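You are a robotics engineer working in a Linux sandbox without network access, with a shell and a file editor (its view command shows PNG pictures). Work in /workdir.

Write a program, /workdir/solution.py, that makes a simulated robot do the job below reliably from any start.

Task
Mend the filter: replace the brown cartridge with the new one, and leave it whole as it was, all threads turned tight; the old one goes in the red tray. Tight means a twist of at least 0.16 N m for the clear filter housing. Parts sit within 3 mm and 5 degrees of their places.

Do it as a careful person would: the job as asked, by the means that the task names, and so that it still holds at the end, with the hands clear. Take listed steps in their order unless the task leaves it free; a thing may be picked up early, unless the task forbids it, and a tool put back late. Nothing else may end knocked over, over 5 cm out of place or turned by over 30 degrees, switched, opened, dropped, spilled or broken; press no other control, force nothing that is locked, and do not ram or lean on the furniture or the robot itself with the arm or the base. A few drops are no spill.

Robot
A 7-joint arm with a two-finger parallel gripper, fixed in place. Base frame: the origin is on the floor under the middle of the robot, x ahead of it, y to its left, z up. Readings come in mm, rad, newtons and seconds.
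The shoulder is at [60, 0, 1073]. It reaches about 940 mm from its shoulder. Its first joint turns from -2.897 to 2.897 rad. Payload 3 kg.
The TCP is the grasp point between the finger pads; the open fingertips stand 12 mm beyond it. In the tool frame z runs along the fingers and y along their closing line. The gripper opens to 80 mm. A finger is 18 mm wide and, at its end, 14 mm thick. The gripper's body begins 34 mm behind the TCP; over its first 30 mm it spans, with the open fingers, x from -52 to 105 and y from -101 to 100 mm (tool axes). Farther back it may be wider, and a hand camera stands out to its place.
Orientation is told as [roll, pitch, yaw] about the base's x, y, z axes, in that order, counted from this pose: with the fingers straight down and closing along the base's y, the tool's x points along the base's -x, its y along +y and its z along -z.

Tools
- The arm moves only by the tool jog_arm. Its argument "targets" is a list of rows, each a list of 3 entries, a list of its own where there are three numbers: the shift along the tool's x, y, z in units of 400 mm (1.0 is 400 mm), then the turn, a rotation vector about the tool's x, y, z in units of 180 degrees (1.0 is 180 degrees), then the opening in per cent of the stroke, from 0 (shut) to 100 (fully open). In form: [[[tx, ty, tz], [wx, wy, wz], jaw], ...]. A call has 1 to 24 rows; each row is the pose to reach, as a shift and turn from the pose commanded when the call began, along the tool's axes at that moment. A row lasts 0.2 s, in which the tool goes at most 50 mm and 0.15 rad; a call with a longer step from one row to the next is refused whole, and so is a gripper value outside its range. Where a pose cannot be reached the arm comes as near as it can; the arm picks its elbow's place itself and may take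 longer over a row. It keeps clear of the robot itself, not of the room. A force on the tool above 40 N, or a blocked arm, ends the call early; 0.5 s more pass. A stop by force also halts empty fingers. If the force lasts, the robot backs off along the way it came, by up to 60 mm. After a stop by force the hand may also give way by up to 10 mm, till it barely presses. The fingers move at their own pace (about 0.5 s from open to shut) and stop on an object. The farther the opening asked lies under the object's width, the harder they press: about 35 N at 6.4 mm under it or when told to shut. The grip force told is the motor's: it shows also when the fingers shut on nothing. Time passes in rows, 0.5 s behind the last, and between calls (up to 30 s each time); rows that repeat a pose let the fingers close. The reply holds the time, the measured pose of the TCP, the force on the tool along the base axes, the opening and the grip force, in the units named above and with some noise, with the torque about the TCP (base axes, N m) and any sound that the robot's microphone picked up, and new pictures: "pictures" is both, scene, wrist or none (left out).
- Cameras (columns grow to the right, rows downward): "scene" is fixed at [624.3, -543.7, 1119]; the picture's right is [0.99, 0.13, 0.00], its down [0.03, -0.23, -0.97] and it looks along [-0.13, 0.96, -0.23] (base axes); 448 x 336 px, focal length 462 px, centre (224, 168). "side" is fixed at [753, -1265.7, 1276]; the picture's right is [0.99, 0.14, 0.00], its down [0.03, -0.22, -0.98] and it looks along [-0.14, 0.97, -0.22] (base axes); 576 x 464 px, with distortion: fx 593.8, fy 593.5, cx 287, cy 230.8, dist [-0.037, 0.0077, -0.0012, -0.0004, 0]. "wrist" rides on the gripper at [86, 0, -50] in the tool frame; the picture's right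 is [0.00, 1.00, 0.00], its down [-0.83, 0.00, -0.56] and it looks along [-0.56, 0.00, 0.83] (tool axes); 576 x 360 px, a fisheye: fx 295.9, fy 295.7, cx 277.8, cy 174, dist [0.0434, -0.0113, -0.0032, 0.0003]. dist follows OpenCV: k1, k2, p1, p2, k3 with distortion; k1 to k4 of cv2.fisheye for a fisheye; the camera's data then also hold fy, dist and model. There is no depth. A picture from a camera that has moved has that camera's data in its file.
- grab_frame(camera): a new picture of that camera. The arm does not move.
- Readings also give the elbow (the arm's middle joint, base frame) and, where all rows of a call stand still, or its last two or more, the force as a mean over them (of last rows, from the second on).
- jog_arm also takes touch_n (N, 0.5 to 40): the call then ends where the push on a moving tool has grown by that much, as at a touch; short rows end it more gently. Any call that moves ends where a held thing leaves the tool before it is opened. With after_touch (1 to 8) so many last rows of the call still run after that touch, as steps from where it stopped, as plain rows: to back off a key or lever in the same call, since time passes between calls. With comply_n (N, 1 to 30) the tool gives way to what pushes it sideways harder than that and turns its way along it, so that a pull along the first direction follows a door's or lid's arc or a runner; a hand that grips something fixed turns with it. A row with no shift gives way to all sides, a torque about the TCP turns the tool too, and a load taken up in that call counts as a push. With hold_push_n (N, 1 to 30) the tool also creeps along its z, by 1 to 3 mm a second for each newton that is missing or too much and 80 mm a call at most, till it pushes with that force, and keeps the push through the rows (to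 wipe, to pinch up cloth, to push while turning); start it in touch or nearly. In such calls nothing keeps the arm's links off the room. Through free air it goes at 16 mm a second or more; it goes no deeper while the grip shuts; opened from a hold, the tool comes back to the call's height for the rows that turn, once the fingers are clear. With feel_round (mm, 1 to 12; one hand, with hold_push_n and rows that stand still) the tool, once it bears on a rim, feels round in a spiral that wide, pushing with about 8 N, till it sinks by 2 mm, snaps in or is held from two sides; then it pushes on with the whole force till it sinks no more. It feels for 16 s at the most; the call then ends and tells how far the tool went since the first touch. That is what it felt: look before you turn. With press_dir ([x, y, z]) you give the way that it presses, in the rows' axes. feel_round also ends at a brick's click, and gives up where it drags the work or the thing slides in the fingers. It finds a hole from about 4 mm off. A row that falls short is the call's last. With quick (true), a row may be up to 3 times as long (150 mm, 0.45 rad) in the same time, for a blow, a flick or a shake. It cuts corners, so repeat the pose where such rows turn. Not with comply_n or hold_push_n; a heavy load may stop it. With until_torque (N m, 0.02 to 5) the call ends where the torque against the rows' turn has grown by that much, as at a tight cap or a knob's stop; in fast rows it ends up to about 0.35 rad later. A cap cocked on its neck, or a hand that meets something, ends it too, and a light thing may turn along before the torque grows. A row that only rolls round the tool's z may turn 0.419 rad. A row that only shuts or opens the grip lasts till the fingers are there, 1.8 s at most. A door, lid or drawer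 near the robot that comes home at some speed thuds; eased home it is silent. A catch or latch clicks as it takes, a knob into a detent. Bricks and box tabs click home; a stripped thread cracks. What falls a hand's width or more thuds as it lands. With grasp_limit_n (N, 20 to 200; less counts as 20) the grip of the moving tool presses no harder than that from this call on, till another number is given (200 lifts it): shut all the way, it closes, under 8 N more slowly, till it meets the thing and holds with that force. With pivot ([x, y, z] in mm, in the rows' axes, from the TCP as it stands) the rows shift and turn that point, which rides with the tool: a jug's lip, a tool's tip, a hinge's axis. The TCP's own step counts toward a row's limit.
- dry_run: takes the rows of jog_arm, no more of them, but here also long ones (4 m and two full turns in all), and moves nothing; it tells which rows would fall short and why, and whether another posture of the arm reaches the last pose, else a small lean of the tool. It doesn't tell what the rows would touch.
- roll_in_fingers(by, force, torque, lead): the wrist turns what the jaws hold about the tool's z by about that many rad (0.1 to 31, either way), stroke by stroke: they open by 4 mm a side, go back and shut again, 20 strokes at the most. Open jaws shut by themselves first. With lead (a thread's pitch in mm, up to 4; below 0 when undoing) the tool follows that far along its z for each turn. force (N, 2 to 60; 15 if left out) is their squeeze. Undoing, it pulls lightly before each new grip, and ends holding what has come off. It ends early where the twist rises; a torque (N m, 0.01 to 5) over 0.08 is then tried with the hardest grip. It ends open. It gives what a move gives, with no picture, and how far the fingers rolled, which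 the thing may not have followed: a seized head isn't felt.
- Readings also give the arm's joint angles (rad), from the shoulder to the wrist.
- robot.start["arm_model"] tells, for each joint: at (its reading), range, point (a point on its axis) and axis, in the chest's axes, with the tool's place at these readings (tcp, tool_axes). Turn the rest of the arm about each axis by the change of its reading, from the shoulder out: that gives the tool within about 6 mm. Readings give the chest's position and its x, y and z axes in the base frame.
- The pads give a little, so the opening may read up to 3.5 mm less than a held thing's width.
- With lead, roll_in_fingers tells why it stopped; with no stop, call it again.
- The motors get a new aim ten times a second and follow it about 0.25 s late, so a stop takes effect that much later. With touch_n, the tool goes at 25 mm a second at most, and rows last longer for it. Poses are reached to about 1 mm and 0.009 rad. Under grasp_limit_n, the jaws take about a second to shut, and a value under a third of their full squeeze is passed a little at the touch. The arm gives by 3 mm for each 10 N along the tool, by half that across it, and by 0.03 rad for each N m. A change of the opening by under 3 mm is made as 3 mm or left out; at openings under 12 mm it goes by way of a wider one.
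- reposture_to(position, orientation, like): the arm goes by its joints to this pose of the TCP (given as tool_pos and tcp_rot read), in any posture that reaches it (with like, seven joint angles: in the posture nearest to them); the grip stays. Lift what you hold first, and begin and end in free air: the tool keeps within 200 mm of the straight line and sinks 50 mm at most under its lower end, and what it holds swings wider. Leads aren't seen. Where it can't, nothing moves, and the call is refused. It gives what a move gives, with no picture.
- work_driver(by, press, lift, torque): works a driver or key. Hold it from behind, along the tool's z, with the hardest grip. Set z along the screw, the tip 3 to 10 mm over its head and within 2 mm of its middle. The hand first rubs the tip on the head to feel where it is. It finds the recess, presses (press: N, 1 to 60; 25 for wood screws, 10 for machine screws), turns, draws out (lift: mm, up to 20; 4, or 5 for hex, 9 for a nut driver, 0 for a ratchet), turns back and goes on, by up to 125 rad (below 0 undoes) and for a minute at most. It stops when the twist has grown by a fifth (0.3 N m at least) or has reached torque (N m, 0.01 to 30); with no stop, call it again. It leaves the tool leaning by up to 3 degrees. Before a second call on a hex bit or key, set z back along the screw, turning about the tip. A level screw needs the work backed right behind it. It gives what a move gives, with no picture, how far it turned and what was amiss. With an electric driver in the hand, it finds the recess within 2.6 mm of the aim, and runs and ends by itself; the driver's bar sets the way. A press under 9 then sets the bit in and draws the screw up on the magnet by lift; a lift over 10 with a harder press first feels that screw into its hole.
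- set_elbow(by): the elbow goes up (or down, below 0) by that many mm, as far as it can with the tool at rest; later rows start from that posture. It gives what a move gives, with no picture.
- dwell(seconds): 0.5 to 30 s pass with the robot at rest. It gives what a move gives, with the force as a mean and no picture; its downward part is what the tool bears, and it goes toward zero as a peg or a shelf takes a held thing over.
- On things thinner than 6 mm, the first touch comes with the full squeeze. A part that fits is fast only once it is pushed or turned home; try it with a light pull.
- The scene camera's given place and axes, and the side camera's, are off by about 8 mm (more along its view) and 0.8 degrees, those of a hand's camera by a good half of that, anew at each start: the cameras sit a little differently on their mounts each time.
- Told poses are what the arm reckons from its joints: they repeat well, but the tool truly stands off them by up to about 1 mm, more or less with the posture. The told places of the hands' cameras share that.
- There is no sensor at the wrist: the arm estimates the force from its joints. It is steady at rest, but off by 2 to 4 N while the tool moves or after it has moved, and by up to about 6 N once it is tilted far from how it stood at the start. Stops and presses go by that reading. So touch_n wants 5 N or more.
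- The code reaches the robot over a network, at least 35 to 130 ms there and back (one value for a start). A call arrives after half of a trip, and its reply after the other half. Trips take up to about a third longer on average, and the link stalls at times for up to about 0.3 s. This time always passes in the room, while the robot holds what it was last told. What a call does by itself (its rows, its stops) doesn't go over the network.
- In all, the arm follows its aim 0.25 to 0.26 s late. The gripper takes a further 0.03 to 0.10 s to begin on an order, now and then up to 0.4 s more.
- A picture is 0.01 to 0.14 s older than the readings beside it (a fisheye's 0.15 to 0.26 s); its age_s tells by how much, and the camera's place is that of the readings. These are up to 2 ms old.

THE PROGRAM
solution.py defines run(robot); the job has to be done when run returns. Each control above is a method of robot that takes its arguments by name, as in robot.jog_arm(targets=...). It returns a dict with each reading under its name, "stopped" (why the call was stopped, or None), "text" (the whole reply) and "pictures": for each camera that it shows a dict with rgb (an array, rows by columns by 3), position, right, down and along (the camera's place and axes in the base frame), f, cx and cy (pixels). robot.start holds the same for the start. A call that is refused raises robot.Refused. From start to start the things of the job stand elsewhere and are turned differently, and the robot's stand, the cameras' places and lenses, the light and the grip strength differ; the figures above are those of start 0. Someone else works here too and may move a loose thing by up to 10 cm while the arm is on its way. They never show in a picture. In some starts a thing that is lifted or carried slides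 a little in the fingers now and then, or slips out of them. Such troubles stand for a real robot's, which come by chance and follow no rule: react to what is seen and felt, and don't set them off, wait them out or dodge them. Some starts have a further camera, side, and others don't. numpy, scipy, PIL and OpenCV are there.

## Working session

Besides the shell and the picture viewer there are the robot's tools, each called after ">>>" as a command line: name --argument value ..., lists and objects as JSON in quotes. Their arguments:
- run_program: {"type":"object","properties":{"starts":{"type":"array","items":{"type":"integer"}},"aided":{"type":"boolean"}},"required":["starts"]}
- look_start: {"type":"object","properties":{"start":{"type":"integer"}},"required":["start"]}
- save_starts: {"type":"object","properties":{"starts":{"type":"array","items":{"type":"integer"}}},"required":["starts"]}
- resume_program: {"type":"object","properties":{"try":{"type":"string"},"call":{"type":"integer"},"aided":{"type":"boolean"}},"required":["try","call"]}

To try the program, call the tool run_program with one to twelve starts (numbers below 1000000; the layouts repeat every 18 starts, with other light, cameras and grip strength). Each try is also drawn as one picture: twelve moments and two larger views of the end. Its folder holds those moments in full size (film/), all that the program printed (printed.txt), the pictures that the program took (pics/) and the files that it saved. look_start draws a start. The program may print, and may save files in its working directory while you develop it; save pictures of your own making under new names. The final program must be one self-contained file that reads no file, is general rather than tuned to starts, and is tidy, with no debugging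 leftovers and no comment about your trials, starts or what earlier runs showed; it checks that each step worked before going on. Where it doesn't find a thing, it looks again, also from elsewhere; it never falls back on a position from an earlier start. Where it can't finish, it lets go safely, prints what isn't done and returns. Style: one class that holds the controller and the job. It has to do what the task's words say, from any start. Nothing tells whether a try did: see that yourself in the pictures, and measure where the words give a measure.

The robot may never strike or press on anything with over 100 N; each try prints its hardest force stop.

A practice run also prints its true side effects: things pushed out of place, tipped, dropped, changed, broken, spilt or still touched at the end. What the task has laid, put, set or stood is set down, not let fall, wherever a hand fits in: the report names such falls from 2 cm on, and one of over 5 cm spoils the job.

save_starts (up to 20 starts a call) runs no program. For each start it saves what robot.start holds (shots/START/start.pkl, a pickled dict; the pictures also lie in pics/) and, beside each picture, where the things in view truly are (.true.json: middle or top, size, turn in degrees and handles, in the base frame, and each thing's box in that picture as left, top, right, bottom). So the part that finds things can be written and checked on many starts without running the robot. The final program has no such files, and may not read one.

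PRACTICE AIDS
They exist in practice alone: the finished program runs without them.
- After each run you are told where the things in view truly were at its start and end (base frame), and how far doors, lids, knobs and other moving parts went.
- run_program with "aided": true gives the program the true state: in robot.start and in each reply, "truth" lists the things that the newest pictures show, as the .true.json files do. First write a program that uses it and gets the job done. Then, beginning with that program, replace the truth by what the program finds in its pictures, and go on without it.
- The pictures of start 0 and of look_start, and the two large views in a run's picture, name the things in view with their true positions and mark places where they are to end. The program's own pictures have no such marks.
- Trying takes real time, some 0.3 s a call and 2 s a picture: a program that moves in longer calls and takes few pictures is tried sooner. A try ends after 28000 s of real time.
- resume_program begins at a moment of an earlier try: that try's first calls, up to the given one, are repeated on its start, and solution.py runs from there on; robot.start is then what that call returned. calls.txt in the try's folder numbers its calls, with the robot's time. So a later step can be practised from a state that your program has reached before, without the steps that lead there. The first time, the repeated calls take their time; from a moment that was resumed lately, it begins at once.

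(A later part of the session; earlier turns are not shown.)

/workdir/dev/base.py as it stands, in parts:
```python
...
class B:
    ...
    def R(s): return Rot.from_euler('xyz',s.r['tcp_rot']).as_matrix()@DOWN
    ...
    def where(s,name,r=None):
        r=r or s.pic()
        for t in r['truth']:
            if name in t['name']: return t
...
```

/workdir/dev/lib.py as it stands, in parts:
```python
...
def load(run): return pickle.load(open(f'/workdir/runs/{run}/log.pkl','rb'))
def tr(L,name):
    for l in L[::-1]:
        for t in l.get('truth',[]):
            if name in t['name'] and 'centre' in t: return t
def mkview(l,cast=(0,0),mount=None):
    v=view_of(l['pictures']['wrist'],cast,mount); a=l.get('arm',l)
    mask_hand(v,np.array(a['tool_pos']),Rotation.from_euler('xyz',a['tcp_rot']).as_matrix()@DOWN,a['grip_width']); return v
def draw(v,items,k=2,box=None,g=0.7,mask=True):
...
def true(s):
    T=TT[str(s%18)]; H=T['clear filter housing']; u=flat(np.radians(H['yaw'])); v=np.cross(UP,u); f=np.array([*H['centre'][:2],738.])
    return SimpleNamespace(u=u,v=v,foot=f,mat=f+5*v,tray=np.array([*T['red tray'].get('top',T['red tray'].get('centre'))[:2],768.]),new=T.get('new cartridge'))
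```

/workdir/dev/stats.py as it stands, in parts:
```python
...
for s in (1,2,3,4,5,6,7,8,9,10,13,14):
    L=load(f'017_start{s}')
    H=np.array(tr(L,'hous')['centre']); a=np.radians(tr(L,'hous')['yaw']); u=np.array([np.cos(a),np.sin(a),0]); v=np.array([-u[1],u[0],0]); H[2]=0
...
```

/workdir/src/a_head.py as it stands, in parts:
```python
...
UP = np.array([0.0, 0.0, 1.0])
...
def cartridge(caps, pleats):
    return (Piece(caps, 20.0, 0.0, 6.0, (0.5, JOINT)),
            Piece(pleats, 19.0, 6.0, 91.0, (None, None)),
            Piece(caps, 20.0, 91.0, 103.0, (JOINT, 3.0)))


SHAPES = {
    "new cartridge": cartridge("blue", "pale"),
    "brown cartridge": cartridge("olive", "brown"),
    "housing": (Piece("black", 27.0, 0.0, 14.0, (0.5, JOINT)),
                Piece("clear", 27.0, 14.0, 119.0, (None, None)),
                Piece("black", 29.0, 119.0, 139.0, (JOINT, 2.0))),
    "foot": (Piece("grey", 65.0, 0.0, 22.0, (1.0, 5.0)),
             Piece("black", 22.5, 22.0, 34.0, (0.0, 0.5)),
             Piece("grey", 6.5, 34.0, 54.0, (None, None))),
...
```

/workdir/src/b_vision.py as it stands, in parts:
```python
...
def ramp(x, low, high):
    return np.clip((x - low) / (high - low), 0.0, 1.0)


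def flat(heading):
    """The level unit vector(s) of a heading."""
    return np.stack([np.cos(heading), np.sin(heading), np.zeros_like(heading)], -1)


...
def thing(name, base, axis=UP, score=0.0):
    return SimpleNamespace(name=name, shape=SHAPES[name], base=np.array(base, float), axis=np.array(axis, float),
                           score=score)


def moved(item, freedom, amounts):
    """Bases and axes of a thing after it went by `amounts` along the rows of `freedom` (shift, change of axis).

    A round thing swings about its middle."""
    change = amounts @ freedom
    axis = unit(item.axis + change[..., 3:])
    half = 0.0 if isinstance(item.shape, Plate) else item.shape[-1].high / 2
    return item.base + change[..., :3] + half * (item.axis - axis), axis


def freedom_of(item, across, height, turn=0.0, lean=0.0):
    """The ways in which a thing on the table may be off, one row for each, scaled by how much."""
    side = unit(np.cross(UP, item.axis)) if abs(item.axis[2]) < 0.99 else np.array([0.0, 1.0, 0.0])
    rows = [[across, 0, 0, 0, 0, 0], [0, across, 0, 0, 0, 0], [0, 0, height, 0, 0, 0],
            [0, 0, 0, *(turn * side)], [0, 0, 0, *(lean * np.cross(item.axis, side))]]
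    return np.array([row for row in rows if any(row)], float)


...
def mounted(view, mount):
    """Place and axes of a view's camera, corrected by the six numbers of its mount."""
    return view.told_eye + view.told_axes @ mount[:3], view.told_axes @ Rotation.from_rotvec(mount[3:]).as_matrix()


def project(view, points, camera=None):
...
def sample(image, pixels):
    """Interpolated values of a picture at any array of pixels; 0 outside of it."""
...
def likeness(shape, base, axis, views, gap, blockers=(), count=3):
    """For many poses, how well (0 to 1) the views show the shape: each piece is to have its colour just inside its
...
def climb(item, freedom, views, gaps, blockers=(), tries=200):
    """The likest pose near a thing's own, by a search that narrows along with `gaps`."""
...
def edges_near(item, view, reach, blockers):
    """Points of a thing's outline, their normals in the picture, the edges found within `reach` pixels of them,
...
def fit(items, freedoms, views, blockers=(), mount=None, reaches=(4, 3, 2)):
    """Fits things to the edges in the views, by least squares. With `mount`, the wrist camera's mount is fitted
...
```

```bash
cd /workdir && cat > src/c_find.py <<'E'


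# ---------------------------------------------------------------- searching

def grid(centre, radius, step):
    """A level square grid of points."""
    steps = np.arange(-radius, radius + 1, step)
    return centre + np.stack(np.broadcast_arrays(steps[None], steps[:, None], 0.0), -1)


def beyond(plate, points):
    """How far points lie outside the rim of a level flat thing; below 0 inside."""
    offset = points - plate.base
    return np.maximum(abs(offset @ plate.axis) - plate.shape.length / 2,
                      abs(offset @ np.cross(UP, plate.axis)) - plate.shape.width / 2)


def colours_at(views, points, *colours, doubt=0.01):
    """How well the points show each of the colours, on average over the views that hold them."""
    total, count = 0.0, doubt
    for view in views:
        pixels = project(view, points)
        seen = sample(view.usable, pixels)
        total = total + seen * np.array([sample(view.colours[colour], pixels) for colour in colours])
        count = count + seen
    return total / count


def locate_mat(views, centre, radius, heights):
    """The place that looks most like the mat: a blue patch of its size with some red on it and bare table around."""
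    step, best, stencils = 20, thing("mat", centre), []
    for axis in flat(np.arange(0, np.pi, np.pi / 24)):
        outside = beyond(thing("mat", np.zeros(3), axis), grid(0.0, 360, step))
        masks = ramp(-outside, -10, 10), ramp(outside, -10, 10) * (outside < 50)
        stencils.append((axis, *(np.float32(mask / mask.sum()) for mask in masks)))
    for height in heights:
        points = grid(np.array([*centre[:2], height]), radius, step)
        blue, red, wood = np.float32(colours_at(views, points, "blue", "red", "wood", doubt=0.3))
        for axis, inside, around in stencils:
            blue_share, red_share = cv2.filter2D(blue, -1, inside), np.minimum(cv2.filter2D(red, -1, inside), 0.15)
            scores = (blue_share + red_share) * cv2.filter2D(wood, -1, around) * (0.25 + 5 * red_share)
            if scores.max() > best.score:
                best = thing("mat", points.reshape(-1, 3)[scores.argmax()], axis, scores.max())
    return best


def cast_of(view, mat):
    """The camera's colour cast, from the colours of the mat and of the table around it."""
    points = grid(mat.base, 340, 12)
    pixels, outside = project(view, points), beyond(mat, points)
    tones, seen = sample(view.tones, pixels)[..., 1:], sample(view.usable, pixels) > 0.99
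    inside, around = tones[seen & (outside < -10)], tones[seen & (outside > 10) & (outside < 60)]
    return (np.median(inside[inside[:, 0] < np.median(inside[:, 0])], 0) + np.median(around, 0)) / 2 - (0.07, 0.04)


def search(name, middles, axes, views, gap, blockers=(), keep=6):
    """The likest poses of a thing among those given, best first and no two of them at one place."""
    shape = SHAPES[name]
    bases = middles - half_length(shape) * axes
    chunks = np.array_split(np.arange(len(bases)), len(bases) // 2000 + 1)
    scores = np.concatenate([likeness(shape, bases[rows], axes[rows], views, gap, blockers, 2) for rows in chunks])
    found = []
    while len(found) < keep and scores.max() > 0:
        best = scores.argmax()
        found.append(thing(name, bases[best], axes[best], scores[best]))
        scores[(np.linalg.norm(middles - middles[best], axis=1) < 4 * gap) & (abs(axes @ axes[best]) > 0.8)] = 0
    return found
E
python3 - <<'E'
s=open('/workdir/src/b_vision.py').read()
s=s.replace('''def moved(item, freedom, amounts):''','''def half_length(shape):
    """How far a thing's middle lies from its base, along its axis."""
    return 0.0 if isinstance(shape, Plate) else shape[-1].high / 2


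def moved(item, freedom, amounts):''')
s=s.replace('''    half = 0.0 if isinstance(item.shape, Plate) else item.shape[-1].high / 2
    return item.base + change[..., :3] + half * (item.axis - axis), axis''','''    return item.base + change[..., :3] + half_length(item.shape) * (item.axis - axis), axis''')
open('/workdir/src/b_vision.py','w').write(s)
s=open('/workdir/src/a_head.py').read()
s=s.replace('0.0, 6.0, (0.5','0.0, 7.0, (0.5').replace('19.0, 6.0, 91.0','19.0, 7.0, 93.5').replace('91.0, 103.0','93.5, 103.0').replace('65.0, 0.0, 22.0','64.0, 0.0, 22.0').replace('22.5, 22.0','23.5, 22.0')
open('/workdir/src/a_head.py','w').write(s)
E
cat > dev/t3.py <<'E'
from lib import *
def ground(th,P):
    z=th['mat'].base[2]-8*(beyond(th['mat'],P)>0)
    if 'tray' in th: z=np.where(beyond(th['tray'],P)<0,th['tray'].base[2]-26,z)
    return z
def cross_poses(P,A):
    P=P.reshape(-1,3); return np.repeat(P,len(A),0),np.tile(A,(len(P),1))
def likely(name,mid,ax,V,gap,fr,blk=(),col=None,keep=5):
    if col:
        ok=colours_at(V,mid,*col).max(0)>0.3; mid,ax=mid[ok],ax[ok]
    c=search(name,mid,ax,V,gap,blk,keep)
    c=[climb(i,fr(i),V,(gap,gap*.8,gap*.6,gap*.5,gap*.4),blk,tries=100) for i in c]
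    c.sort(key=lambda i:-i.score); return c,len(mid)
ims=[];R={}
for s in (1,2,3,4,5,6,7,8,9,10,13,14):
    L=load(f'017_start{s}'); T=true(s); t=time.time()
    V=[mkview(l) for l in L[1:4]]
    mat=locate_mat(V,T.mat+[30,20,0],200,np.arange(640,840,12))
    cast=cast_of(V[1],mat)
    V=[mkview(l,cast) for l in L[1:4]]
    mat=climb(mat,freedom_of(mat,12,10,0.06),V,(16,12,8,6,5))
    (mat,),_=fit([mat],[freedom_of(mat,5,5,0.02)],V)
    th={'mat':mat}
    print(s,'cast',cast,'mat',mat.base-T.mat,'%.2f %.1fs'%(mat.score,time.time()-t)); t=time.time()
    c,n=likely('tray',*cross_poses(grid(mat.base+30*UP,450,15),flat(np.arange(6)*np.pi/12)),V,12,lambda i:freedom_of(i,8,2,0.12),col=['red'],keep=2)
    th['tray']=c[0]; print('   tray',n,c[0].base-T.tray,np.array([i.score for i in c]),'%.1fs'%(time.time()-t)); t=time.time()
    c,n=likely('leaflet',*cross_poses(grid(mat.base+125*UP,600,25),flat(np.arange(36)*np.pi/18)),V,25,lambda i:freedom_of(i,15,1,0.08),col=['white'],keep=3)
    th['leaflet']=c[0]; print('   leaf',n,(c[0].base-T.mat)@np.array([T.u,T.v]).T,c[0].axis@np.array([T.u,T.v]).T,np.array([i.score for i in c]),'%.1fs'%(time.time()-t)); t=time.time()
    P=grid(mat.base,350,8).reshape(-1,3); P[:,2]=ground(th,P)
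    c,n=likely('housing',*cross_poses(P+UP*(22+69.5),UP[None]),V,8,lambda i:freedom_of(i,5,2))
    th['housing']=c[0]; print('   hous',n,c[0].base-T.foot-22*UP,np.array([i.score for i in c]),'%.1fs'%(time.time()-t)); t=time.time()
    f=thing('foot',c[0].base-22*UP); f=climb(f,freedom_of(f,3,1),V,(6,4,3),[c[0]]); th['foot']=f; print('   foot',f.base-T.foot,'%.2f'%f.score)
    P=grid(mat.base,450,10).reshape(-1,3); P[:,2]=ground(th,P)
    m1,a1=cross_poses(P+UP*51.5,UP[None]); m2,a2=cross_poses(P+UP*20,flat(np.arange(12)*np.pi/12))
    c,n=likely('new cartridge',np.vstack([m1,m2]),np.vstack([a1,a2]),V,7,lambda i:freedom_of(i,5,1,0.12*(i.axis[2]<0.9)),[th['housing'],f],col=['pale'],keep=6)
    th['new']=c[0]; print('   new ',n,c[0].base+51.5*c[0].axis-tr(L[:4],'new')['centre'],c[0].axis,np.array([i.score for i in c]),'%.1fs'%(time.time()-t))
    ims.append(draw(V[1],list(th.values()),1)); R[s]=(cast,th)
pickle.dump(R,open('t3.pkl','wb'))
cv2.imwrite('c.png',np.vstack([np.hstack(ims[i:i+3]) for i in range(0,12,3)]))
E
cd dev && python3 t3.py
```

```text
1 cast [0.09 0.03] mat [  5.72 -32.13  44.73] 0.16 0.5s
   tray 534 [-18.04  -1.1   43.67] [0.48 0.38] 0.0s
   leaf 21924 [-94.03 258.37] [0.99 0.1 ] [0.68 0.55 0.49] 0.3s
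   hous 7744 [ -87.25 -259.39   36.81] [0.46 0.39 0.35 0.35 0.35] 0.4s
   foot [ -87.1  -253.4    35.23] 0.14
   new  67278 [  3.6  -20.08  13.71] [-0.1  1.   0. ] [0.36 0.32 0.31 0.31 0.3  0.2 ] 2.9s
2 cast [0.05 0.01] mat [-17.74   4.67  25.01] 0.16 0.4s
   tray 534 [-7.2  -4.15 21.93] [0.67 0.43] 0.0s
   leaf 23868 [-127.51  274.61] [ 1.   -0.08] [0.81 0.49 0.48] 0.3s
   hous 7744 [-7.64 -6.71 21.48] [0.55 0.4  0.38 0.36 0.34] 0.4s
   foot [ 2.17 -3.6  20.47] 0.47
   new  61414 [-10.08 -12.49  23.36] [0. 0. 1.] [0.44 0.39 0.37 0.29 0.27 0.24] 2.7s
3 cast [0.02 0.  ] mat [  9.44 -24.74  78.59] 0.27 0.4s
   tray 558 [-34.13  14.45  78.39] [0.4  0.28] 0.0s
   leaf 19152 [-53.8  366.32] [0.19 0.98] [0.43 0.42 0.4 ] 0.3s
   hous 7744 [-112.72 -213.97   68.59] [0.43 0.43 0.38 0.33 0.32] 0.4s
   foot [-114.68 -206.77   68.15] 0.16
   new  67102 [-116.92 -484.66   39.81] [-0.81  0.59  0.  ] [0.39 0.34 0.33 0.26 0.23 0.22] 2.9s
4 cast [-0.02  0.  ] mat [  1.42 -22.77  78.57] 0.28 0.4s
   tray 576 [-34.02   7.13  77.35] [0.45 0.31] 0.0s
   leaf 20376 [-117.66  257.61] [0.99 0.15] [0.63 0.43 0.38] 0.3s
   hous 7744 [  17.27 -360.38   73.06] [0.48 0.4  0.39 0.35 0.31] 0.4s
   foot [  18.12 -355.32   71.7 ] 0.10
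   new  69281 [ 10.86 -41.28  46.44] [-0.25  0.97  0.  ] [0.37 0.31 0.26 0.25 0.24 0.23] 2.9s
5 cast [ 0.02 -0.  ] mat [  5.72 -13.99  26.35] 0.25 0.4s
   tray 540 [-9.55 -7.04 24.83] [0.49 0.38] 0.0s
   leaf 25668 [ -4.07 204.52] [1.   0.03] [0.82 0.47 0.39] 0.4s
   hous 7744 [-6.99 -8.94 22.4 ] [0.56 0.44 0.39 0.38 0.38] 0.4s
   foot [-3.51 -1.31 22.55] 0.54
   new  82742 [  1.65 -17.84  25.26] [0. 0. 1.] [0.41 0.3  0.27 0.25 0.25 0.24] 3.6s
6 cast [-0.1   0.01] mat [ -1.7  -19.27  42.  ] 0.22 0.4s
   tray 540 [-13.94   1.9   38.93] [0.47 0.36] 0.0s
   leaf 23652 [-52.88 221.57] [ 0.98 -0.18] [0.62 0.55 0.47] 0.4s
   hous 7744 [ -77.96 -259.65   34.21] [0.45 0.36 0.36 0.36 0.33] 0.5s
   foot [ -69.94 -259.56   32.37] 0.09
   new  69901 [  21.94 -456.06   41.69] [-0.72  0.7   0.  ] [0.41 0.3  0.29 0.28 0.25 0.21] 3.5s
7 cast [ 0.02 -0.01] mat [ -9.58 -21.74  63.62] 0.23 0.5s
   tray 552 [-24.34   7.5   59.54] [0.46 0.31] 0.0s
   leaf 21600 [-77.6  247.04] [0.98 0.2 ] [0.59 0.46 0.38] 0.4s
   hous 7744 [  29.3  -371.97   57.08] [0.43 0.4  0.4  0.37 0.3 ] 0.5s
   foot [  30.39 -364.83   56.61] 0.09
   new  72463 [ -36.01 -546.2    25.05] [-0.8   0.61  0.  ] [0.39 0.36 0.29 0.26 0.25 0.22] 3.8s
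8 cast [-0.13  0.04] mat [  8.63 -24.9   87.68] 0.30 0.5s
   tray 510 [-34.95  10.68  89.37] [0.38 0.3 ] 0.0s
   leaf 20340 [-716.51   11.  ] [ 0.67 -0.74] [0.37 0.32 0.3 ] 0.4s
   hous 7744 [-120.56 -208.61   81.04] [0.45 0.43 0.4  0.37 0.31] 0.5s
   foot [-119.74 -201.53   81.18] 0.16
   new  87577 [-117.33 -555.19   48.24] [-0.65  0.76  0.  ] [0.34 0.28 0.26 0.24 0.24 0.21] 4.5s
9 cast [0.09 0.02] mat [-8.03 -8.62 23.07] 0.24 0.5s
   tray 606 [-12.99  -7.14  23.69] [0.49 0.38] 0.0s
   leaf 23040 [-35.4  307.41] [0.99 0.12] [0.75 0.57 0.45] 0.4s
   hous 7744 [-17.01 -11.11  22.93] [0.46 0.37 0.3  0.29 0.25] 0.5s
   foot [-9.9  -4.11 22.45] 0.53
   new  75589 [-13.52 -23.12  22.83] [0.89 0.45 0.  ] [0.3  0.29 0.27 0.26 0.25 0.23] 3.9s
10 cast [0.18 0.  ] mat [  4.54 -18.61  57.46] 0.29 0.5s
   tray 576 [-20.69   5.41  56.  ] [0.47 0.3 ] 0.0s
   leaf 21924 [-86.59 348.99] [0.48 0.87] [0.53 0.5  0.49] 0.4s
   hous 7744 [-100.66 -233.41   51.9 ] [0.42 0.41 0.41 0.35 0.35] 0.5s
   foot [-100.06 -226.97   51.17] 0.11
   new  69225 [ -45.33 -495.01   17.99] [-0.56  0.83  0.  ] [0.32 0.3  0.26 0.25 0.23 0.2 ] 3.3s
13 cast [0.05 0.01] mat [-33.98  -3.78  76.38] 0.12 0.5s
   tray 522 [-25.74   3.4   74.95] [0.45 0.3 ] 0.0s
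   leaf 21060 [-23.42 342.59] [0.43 0.91] [0.54 0.45 0.38] 0.4s
   hous 7744 [ -28.99 -309.34   68.08] [0.44 0.43 0.43 0.38 0.32] 0.5s
   foot [ -31.11 -302.8    68.32] 0.15
   new  85134 [ 36.47 -33.42  76.37] [0.93 0.38 0.  ] [0.28 0.28 0.22 0.22 0.2  0.19] 4.1s
14 cast [0.01 0.01] mat [-13.12  31.6   55.08] 0.27 0.5s
   tray 534 [-10.24  15.06  54.06] [0.47 0.44] 0.0s
   leaf 23868 [-64.64 332.97] [0.4  0.92] [0.53 0.49 0.43] 0.4s
   hous 7744 [-240.74 -318.09   45.07] [0.46 0.4  0.39 0.37 0.35] 0.5s
   foot [-242.33 -310.7    46.02] 0.09
   new  74632 [-308.56 -362.46   54.62] [0.05 1.   0.  ] [0.36 0.29 0.28 0.24 0.23 0.22] 3.8s
```

View /workdir/dev/c.png

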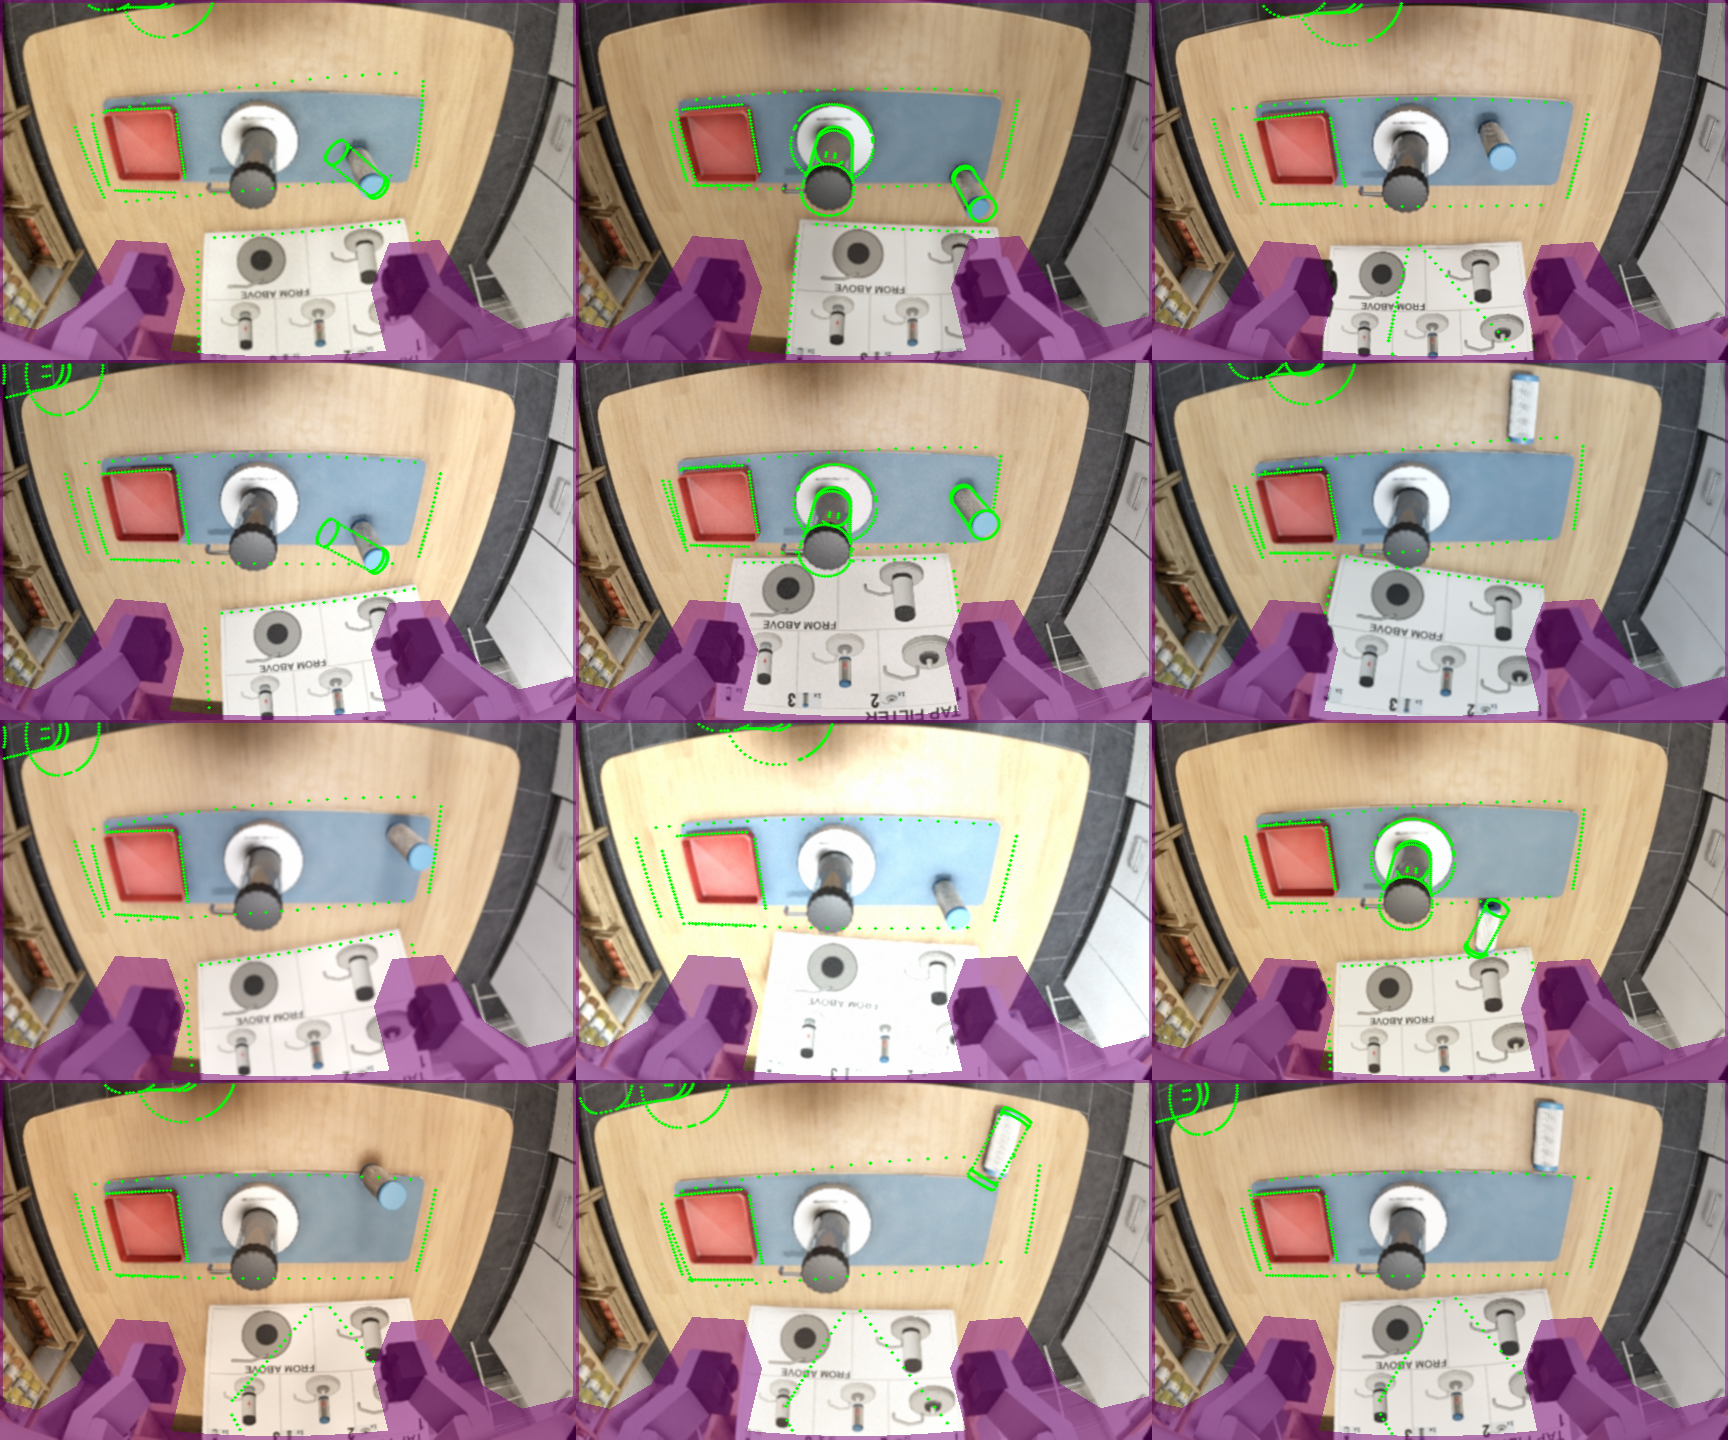

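```bash
cd /workdir/dev && sed -i 's/T.mat+\[30,20,0\],200/T.mat+[30,20,0],600/' t3.py && python3 t3.py
```

```text
1 cast [0.07 0.03] mat [-0.45 -4.27 -4.55] 0.62 0.9s
   tray 516 [ 0.74 -3.6  -6.66] [0.91 0.48] 0.0s
   leaf 24732 [-93.3  282.44] [1.   0.08] [0.89 0.48 0.48] 0.4s
   hous 7744 [-0.39 -3.87 -5.66] [0.82 0.41 0.4  0.39 0.38] 0.5s
   foot [ 3.35 -1.14 -6.2 ] 0.70
   new  63289 [-0.57 -3.99 -4.05] [0. 0. 1.] [0.79 0.42 0.35 0.33 0.3  0.27] 3.1s
2 cast [0.03 0.01] mat [-0.16 -1.14 -0.68] 0.62 0.7s
   tray 546 [ 1.38  2.33 -1.03] [0.91 0.47] 0.0s
   leaf 24516 [-128.25  278.91] [ 1.   -0.07] [0.88 0.49 0.4 ] 0.4s
   hous 7744 [-0.68 -0.5  -0.48] [0.84 0.39 0.35 0.35 0.35] 0.5s
   foot [ 2.5   2.97 -1.41] 0.63
   new  55817 [-1.38 -1.71 -0.46] [0. 0. 1.] [0.82 0.39 0.33 0.3  0.3  0.25] 2.7s
3 cast [-0.  0.] mat [ 11.15   2.38 -13.55] 0.59 0.7s
   tray 534 [  8.76   6.44 -14.48] [0.81 0.46] 0.0s
   leaf 23940 [-22.11 343.48] [1.   0.03] [0.74 0.46 0.42] 0.4s
   hous 7744 [  5.95   5.17 -12.67] [0.74 0.41 0.37 0.36 0.27] 0.5s
   foot [  9.67   6.44 -12.27] 0.51
   new  60061 [  6.75   4.07 -10.85] [0. 0. 1.] [0.68 0.36 0.32 0.32 0.3  0.29] 3.0s
4 cast [-0.04  0.  ] mat [-1.3  -1.67  3.16] 0.64 0.7s
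   tray 504 [-0.16 -2.16  2.11] [0.88 0.47] 0.0s
   leaf 23868 [-130.87  314.79] [0.99 0.17] [0.81 0.49 0.47] 0.4s
   hous 7744 [-1.82 -0.99  4.17] [0.84 0.42 0.41 0.39 0.32] 0.5s
   foot [2.03 0.17 3.67] 0.69
   new  65706 [-0.73 -0.76  3.49] [0. 0. 1.] [0.85 0.39 0.36 0.32 0.3  0.3 ] 3.2s
5 cast [ 0.   -0.01] mat [ 0.36 -4.44 -1.95] 0.62 0.8s
   tray 516 [ 2.61 -2.43 -2.09] [0.91 0.49] 0.0s
   leaf 27432 [ -1.53 208.14] [1.   0.04] [0.72 0.46 0.35] 0.5s
   hous 7744 [-0.49 -4.27 -1.18] [0.85 0.41 0.36 0.36 0.36] 0.5s
   foot [ 2.49 -1.35 -1.33] 0.65
   new  80096 [ 1.   -1.75 -1.85] [0. 0. 1.] [0.84 0.34 0.31 0.27 0.27 0.24] 3.7s
6 cast [-0.13  0.01] mat [  3.44   0.77 -16.61] 0.66 0.7s
   tray 522 [ 10.1    0.79 -15.46] [0.84 0.56] 0.0s
   leaf 26892 [-38.31 249.25] [ 0.98 -0.21] [0.74 0.51 0.42] 0.4s
   hous 7744 [  2.97   1.83 -14.83] [0.81 0.38 0.37 0.36 0.33] 0.5s
   foot [  4.22   1.59 -13.77] 0.60
   new  62880 [  0.47   0.87 -16.27] [0.7  0.71 0.  ] [0.78 0.37 0.34 0.34 0.32 0.32] 2.9s
7 cast [ 0.   -0.01] mat [-7.08  7.33 -2.72] 0.55 0.7s
   tray 522 [ 1.86  2.18 -2.98] [0.86 0.51] 0.0s
   leaf 26316 [-83.13 290.13] [0.98 0.21] [0.74 0.41 0.39] 0.4s
   hous 7744 [-3.57  3.15 -2.89] [0.75 0.36 0.35 0.33 0.26] 0.4s
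   foot [-1.99  5.41 -3.17] 0.57
   new  68448 [-7.39  5.79 -1.68] [0. 0. 1.] [0.67 0.37 0.34 0.32 0.28 0.27] 3.1s
8 cast [-0.15  0.05] mat [ 9.17 -0.29  5.71] 0.43 0.7s
   tray 504 [-1.98  6.94  5.58] [0.75 0.44] 0.0s
   leaf 24948 [-73.61 263.22] [ 0.99 -0.1 ] [0.63 0.35 0.24] 0.4s
   hous 7744 [0.54 1.93 3.93] [0.75 0.39 0.37 0.32 0.29] 0.5s
   foot [3.99 1.54 3.94] 0.60
   new  91452 [ 3.01 -3.19  6.26] [0. 0. 1.] [0.7  0.32 0.31 0.31 0.28 0.26] 4.2s
9 cast [0.07 0.02] mat [ -7.75   1.65 -14.98] 0.65 0.8s
   tray 534 [  0.23  -3.93 -15.22] [0.94 0.52] 0.0s
   leaf 25128 [-42.13 329.08] [1.   0.06] [0.8  0.46 0.43] 0.5s
   hous 7744 [ -4.15  -0.87 -14.3 ] [0.83 0.39 0.36 0.33 0.24] 0.6s
   foot [ -0.64   0.16 -14.02] 0.71
   new  71131 [ -2.75   4.27 -14.78] [0.7  0.72 0.  ] [0.77 0.36 0.34 0.3  0.29 0.28] 3.5s
10 cast [0.15 0.  ] mat [ 2.99  0.28 -7.67] 0.61 0.8s
   tray 558 [ 8.95  2.36 -8.19] [0.91 0.49] 0.0s
   leaf 25236 [-101.3   276.98] [1.   0.04] [0.87 0.48 0.45] 0.4s
   hous 7744 [ 2.43 -1.07 -7.01] [0.81 0.38 0.37 0.35 0.32] 0.5s
   foot [ 5.52  1.48 -6.74] 0.63
   new  63448 [ 1.6   1.43 -7.41] [0. 0. 1.] [0.56 0.34 0.33 0.3  0.29 0.24] 3.3s
13 cast [0.03 0.01] mat [ 8.64 -1.06 -4.6 ] 0.57 0.7s
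   tray 558 [12.53 -3.9  -4.25] [0.85 0.53] 0.0s
   leaf 25200 [-26.63 294.97] [ 1.   -0.02] [0.71 0.5  0.45] 0.4s
   hous 7744 [ 7.02 -2.66 -1.56] [0.77 0.42 0.36 0.35 0.33] 0.4s
   foot [10.87 -2.46 -0.97] 0.54
   new  81599 [ 6.22  1.09 -4.09] [0.77 0.64 0.  ] [0.65 0.36 0.32 0.28 0.27 0.26] 3.8s
14 cast [0. 0.] mat [-1.53 -7.15 -0.37] 0.63 0.7s
   tray 534 [ 2.78 -4.25 -0.08] [0.92 0.9 ] 0.0s
   leaf 25416 [-66.2 257.5] [1.   0.07] [0.87 0.4  0.37] 0.4s
   hous 7744 [-0.   -3.4  -0.81] [0.82 0.37 0.37 0.34 0.33] 0.5s
   foot [ 3.78 -4.73 -0.17] 0.69
   new  70516 [-1.3  -5.1  -0.75] [1.   0.03 0.  ] [0.74 0.42 0.31 0.3  0.29 0.28] 3.3s
```

View /workdir/dev/c.png

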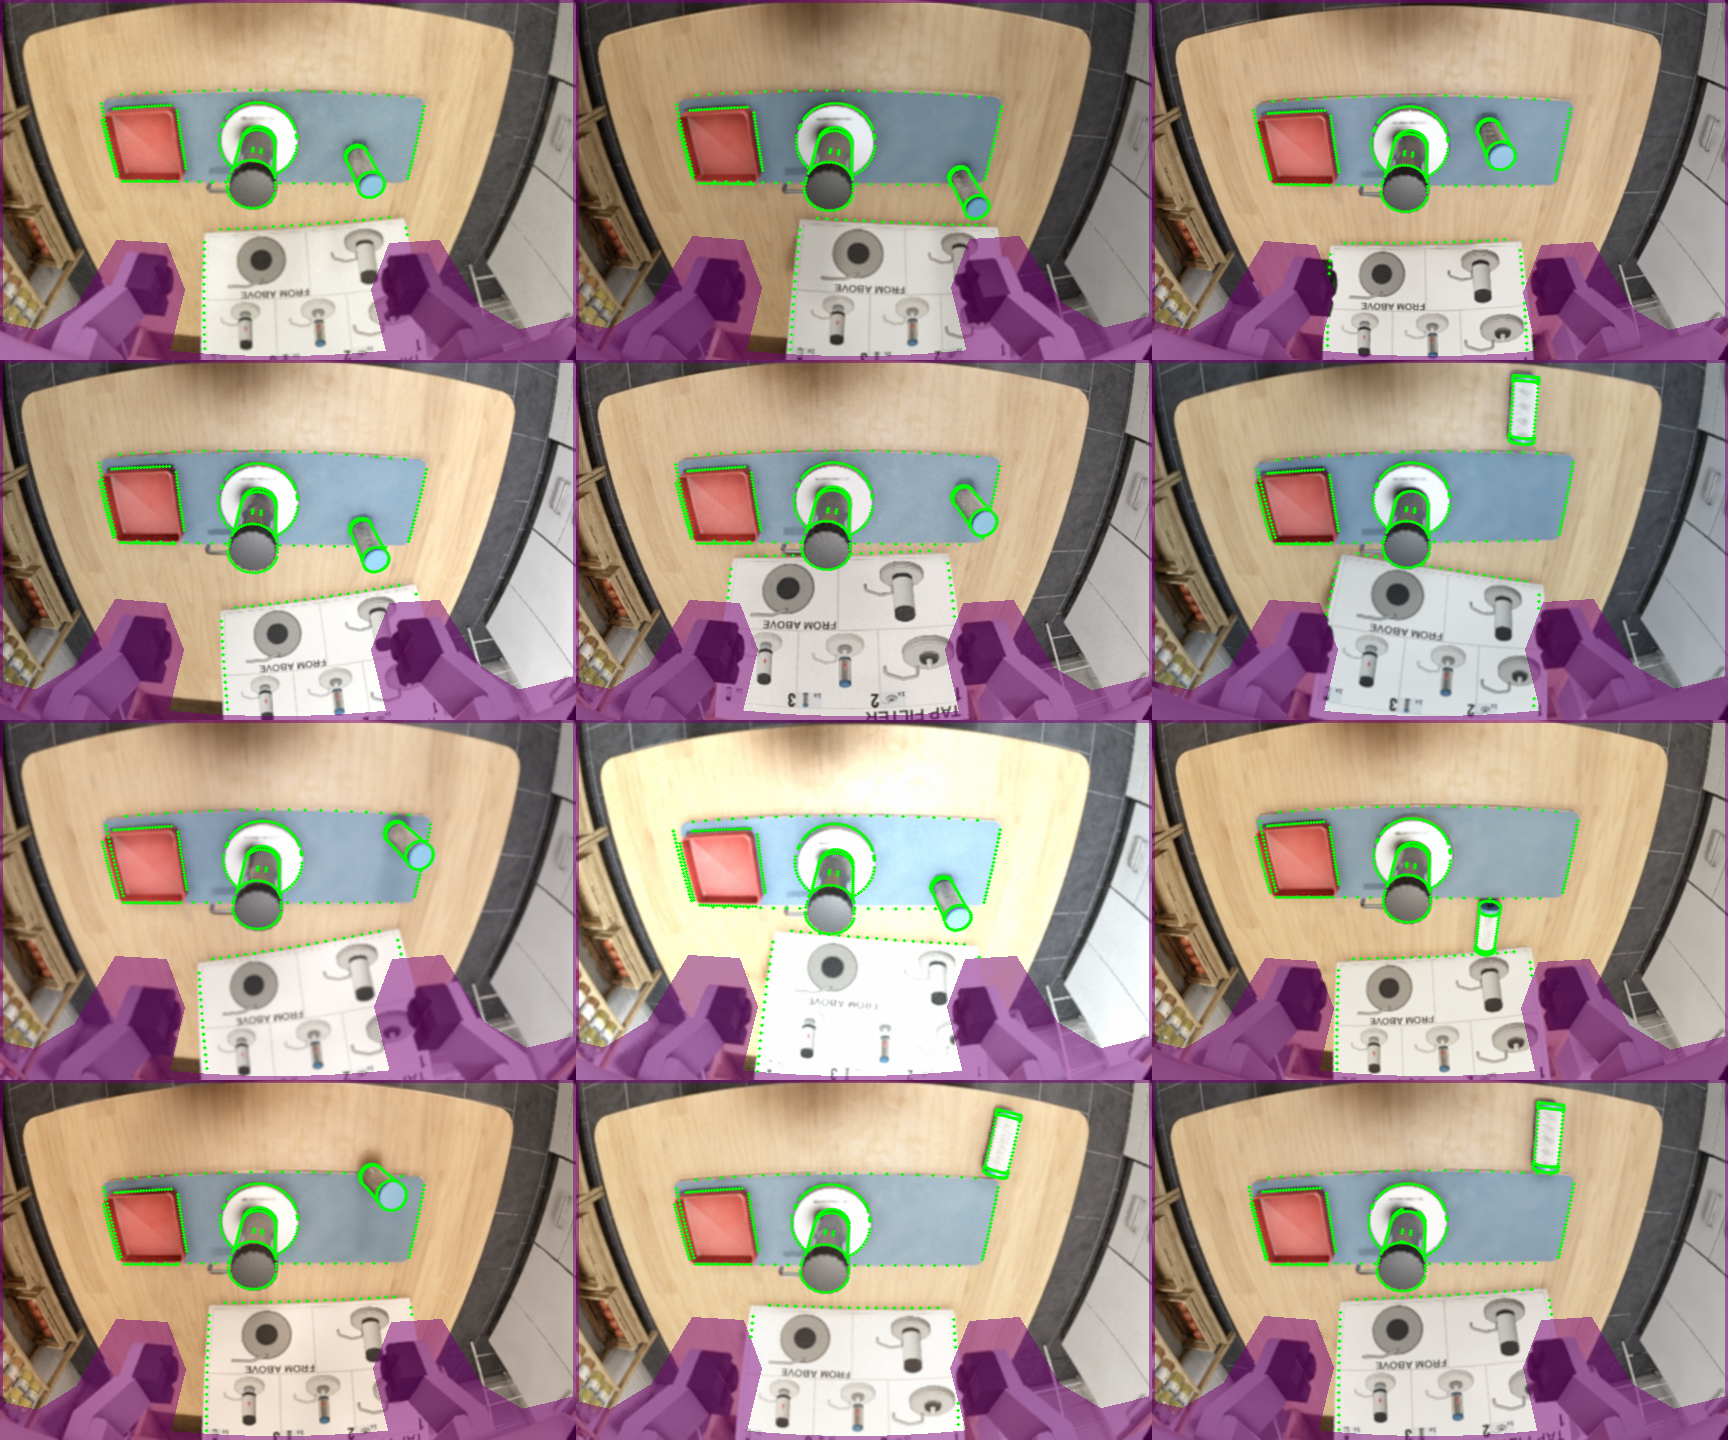

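```bash
cd /workdir/dev && cat > t4.py <<'E'
from lib import *
R=pickle.load(open('t3.pkl','rb')); out={}; res={}
for s,(cast,th) in R.items():
    L=load(f'017_start{s}'); T=true(s); t=time.time()
    V=[mkview(l,cast) for l in L[1:8]]
    its=[thing(i.name,i.base,i.axis) for i in (th['housing'],th['foot'],th['mat'],th['tray'],th['new'])]
    if s in (6,13,14): its[4]=thing('new cartridge',its[4].base+103*its[4].axis,-its[4].axis)
    fr=[freedom_of(its[0],8,12),freedom_of(its[1],8,12),freedom_of(its[2],8,12,.02),freedom_of(its[3],8,12,.05),freedom_of(its[4],8,12,.1*(its[4].axis[2]<.5))]
    its[:2],m=fit(its[:2],fr[:2],V[:6],mount=np.zeros(6),reaches=(14,12,10,8,6,4))
    for v in V: v.eye,v.axes=mounted(v,m)
    dz=its[0].base[2]-th['housing'].base[2]
    for k in (2,3,4): its[k].base[2]+=dz
    its,m=fit(its,fr,V,mount=m,reaches=(6,4,3,2))
    print(s,m[:3],np.degrees(m[3:]),'H',its[0].base-T.foot-22*UP,'F',its[1].base-T.foot,'M',its[2].base-T.mat,'T',its[3].base-T.tray,'N',its[4].base+51.5*its[4].axis-tr(L,'new')['centre'],'%.1fs'%(time.time()-t))
    out[s]=(cast,m,its)
    for it in its[:2]+its[4:]:
        for v in V[3:]:
            e=edges_near(it,v,3,[o for o in its[:2]+its[4:] if o is not it])
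            if not e: continue
            P,N,E,W=e; d=np.linalg.norm(P-v.eye,axis=1)
            off=dot(E-project(v,P),N)*d/296
            h=(P-it.base)@it.axis; r=np.linalg.norm(P-it.base-h[:,None]*it.axis,axis=1)
            for a,b,o,w,dd in zip(h,r,off,W,d):
                if w>0.5 and dd<400: res.setdefault((it.name,round(a/4)*4),[]).append(o)
pickle.dump(out,open('t4.pkl','wb'))
for k in sorted(res):
    if len(res[k])>30: print(k,len(res[k]),np.percentile(res[k],[25,50,75]))
E
python3 t4.py
```

```text
1 [-0.12 -2.19  1.78] [-0.13  0.13  0.16] H [-0.23 -1.35 -9.17] F [ 1.88 -2.36 13.38] M [-0.38 -2.49 -7.48] T [  2.6   -4.79 -14.69] N [-0.05  0.41 -8.01] 2.6s
2 [ 1.45 -2.03  5.07] [ 0.05 -0.22 -0.  ] H [ 1.16  0.78 -8.26] F [ 3.33 -0.49 16.07] M [ 2.27  0.75 -7.85] T [  5.66  -1.01 -13.65] N [ 0.58  1.59 -7.34] 2.5s
3 [ -3.85  -3.18 -11.8 ] [0.21 0.46 0.  ] H [-0.49 -0.84 -3.99] F [ 2.1  -0.42 19.71] M [ 0.28 -0.41 -4.14] T [ 9.91  4.76 -7.02] N [-0.02 -0.77  4.78] 2.4s
4 [-1.52  1.97  3.86] [ 0.82  0.1  -0.73] H [-0.52 -1.04 -5.22] F [ 1.22 -0.84 17.74] M [ -3.38   2.49 -12.01] T [  4.34  -3.82 -10.93] N [-1.18 -0.15 -5.06] 2.4s
5 [ 1.37 -2.75  3.68] [0.03 0.03 0.1 ] H [-0.76 -0.74 -7.95] F [ 1.49 -1.68 15.81] M [-1.78 -3.75 -6.93] T [  2.02  -4.05 -13.34] N [-0.47  0.46 -6.74] 2.5s
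6 [-1.39  3.43 -9.22] [0.13 0.24 0.54] H [-0.36 -1.22 -0.24] F [ 1.56 -1.01 23.07] M [-0.04 -1.85 -0.89] T [ 9.53  2.59 -5.53] N [-2.05 -1.79 -0.25] 2.5s
7 [-5.79 -4.81 14.92] [ 0.18 -0.15  0.06] H [  1.36   0.29 -12.43] F [ 4.98  0.74 -4.64] M [ -1.91   5.44 -18.06] T [  4.76  -2.27 -18.85] N [-0.2   2.09 -4.19] 2.5s
8 [ 1.58 -2.36 -9.79] [ 0.34 -0.22  0.16] H [-0.12  0.1  -0.46] F [ 0.53  0.09 21.7 ] M [ 0.39 -3.36  8.53] T [ 3.87 -3.27 -7.2 ] N [0.04 1.27 0.26] 2.4s
9 [-1.08  4.81 -2.28] [-0.17  0.01 -0.01] H [-1.99  0.9  -3.  ] F [-1.25  1.21 22.62] M [-5.8   4.87 -9.78] T [ 2.   -1.74 -8.88] N [-1.92  1.57 -4.05] 2.5s
10 [ -0.34 -11.29   5.25] [-0.56  0.09  0.56] H [ -0.18  -1.33 -15.08] F [ 4.24 -3.57 -1.74] M [  0.57  -0.42 -15.  ] T [  9.57   3.96 -17.31] N [  0.14  -0.67 -12.51] 2.5s
13 [ 1.52 -1.59  2.45] [0.48 0.48 0.04] H [ 1.91 -0.45 -3.69] F [ 3.41 -0.13 19.41] M [ 2.44 -1.73 -3.52] T [ 5.05 -3.66 -9.01] N [-0.18 -1.21 -1.26] 2.5s
14 [ 3.59 -1.55  3.81] [0.06 0.09 0.69] H [ 1.18  0.94 -6.87] F [ 2.5  -0.66 16.44] M [-3.3  -0.75 -5.17] T [  1.89  -4.08 -13.81] N [-0.38  1.46 -6.44] 2.4s
('foot', 0) 1608 [-0.93 -0.17  0.29]
('foot', 4) 76 [-1.86 -1.09 -0.07]
('foot', 8) 72 [-1.92 -1.14 -0.16]
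('foot', 12) 70 [-1.95 -1.2  -0.2 ]
('foot', 16) 150 [-3.16 -2.23 -0.8 ]
('foot', 20) 207 [-1.97 -0.74  0.36]
('foot', 24) 120 [-0.12  1.11  2.28]
('foot', 32) 177 [-1.28  0.52  1.97]
('housing', 16) 154 [-1.66 -1.12 -0.54]
('housing', 120) 1462 [-0.6  -0.19  0.25]
('housing', 128) 85 [0.   0.26 0.51]
('housing', 132) 85 [-0.06  0.22  0.44]
('housing', 136) 730 [-0.47 -0.11  0.18]
('housing', 140) 659 [-0.28  0.02  0.33]
('new cartridge', 0) 346 [0.09 0.74 1.33]
('new cartridge', 8) 560 [-0.04  0.59  1.15]
('new cartridge', 52) 31 [-0.41 -0.07  0.49]
('new cartridge', 60) 34 [-0.29 -0.    0.46]
('new cartridge', 64) 31 [-0.3  -0.01  0.32]
('new cartridge', 72) 38 [-0.55 -0.09  0.39]
('new cartridge', 76) 42 [-0.43 -0.05  0.48]
('new cartridge', 80) 44 [-0.36  0.07  0.51]
('new cartridge', 84) 35 [-0.43  0.1   0.44]
('new cartridge', 92) 644 [-0.6  -0.09  0.28]
('new cartridge', 96) 41 [-0.83 -0.19  0.16]
('new cartridge', 100) 234 [-0.65 -0.26  0.22]
('new cartridge', 104) 152 [-0.44 -0.03  0.32]
```

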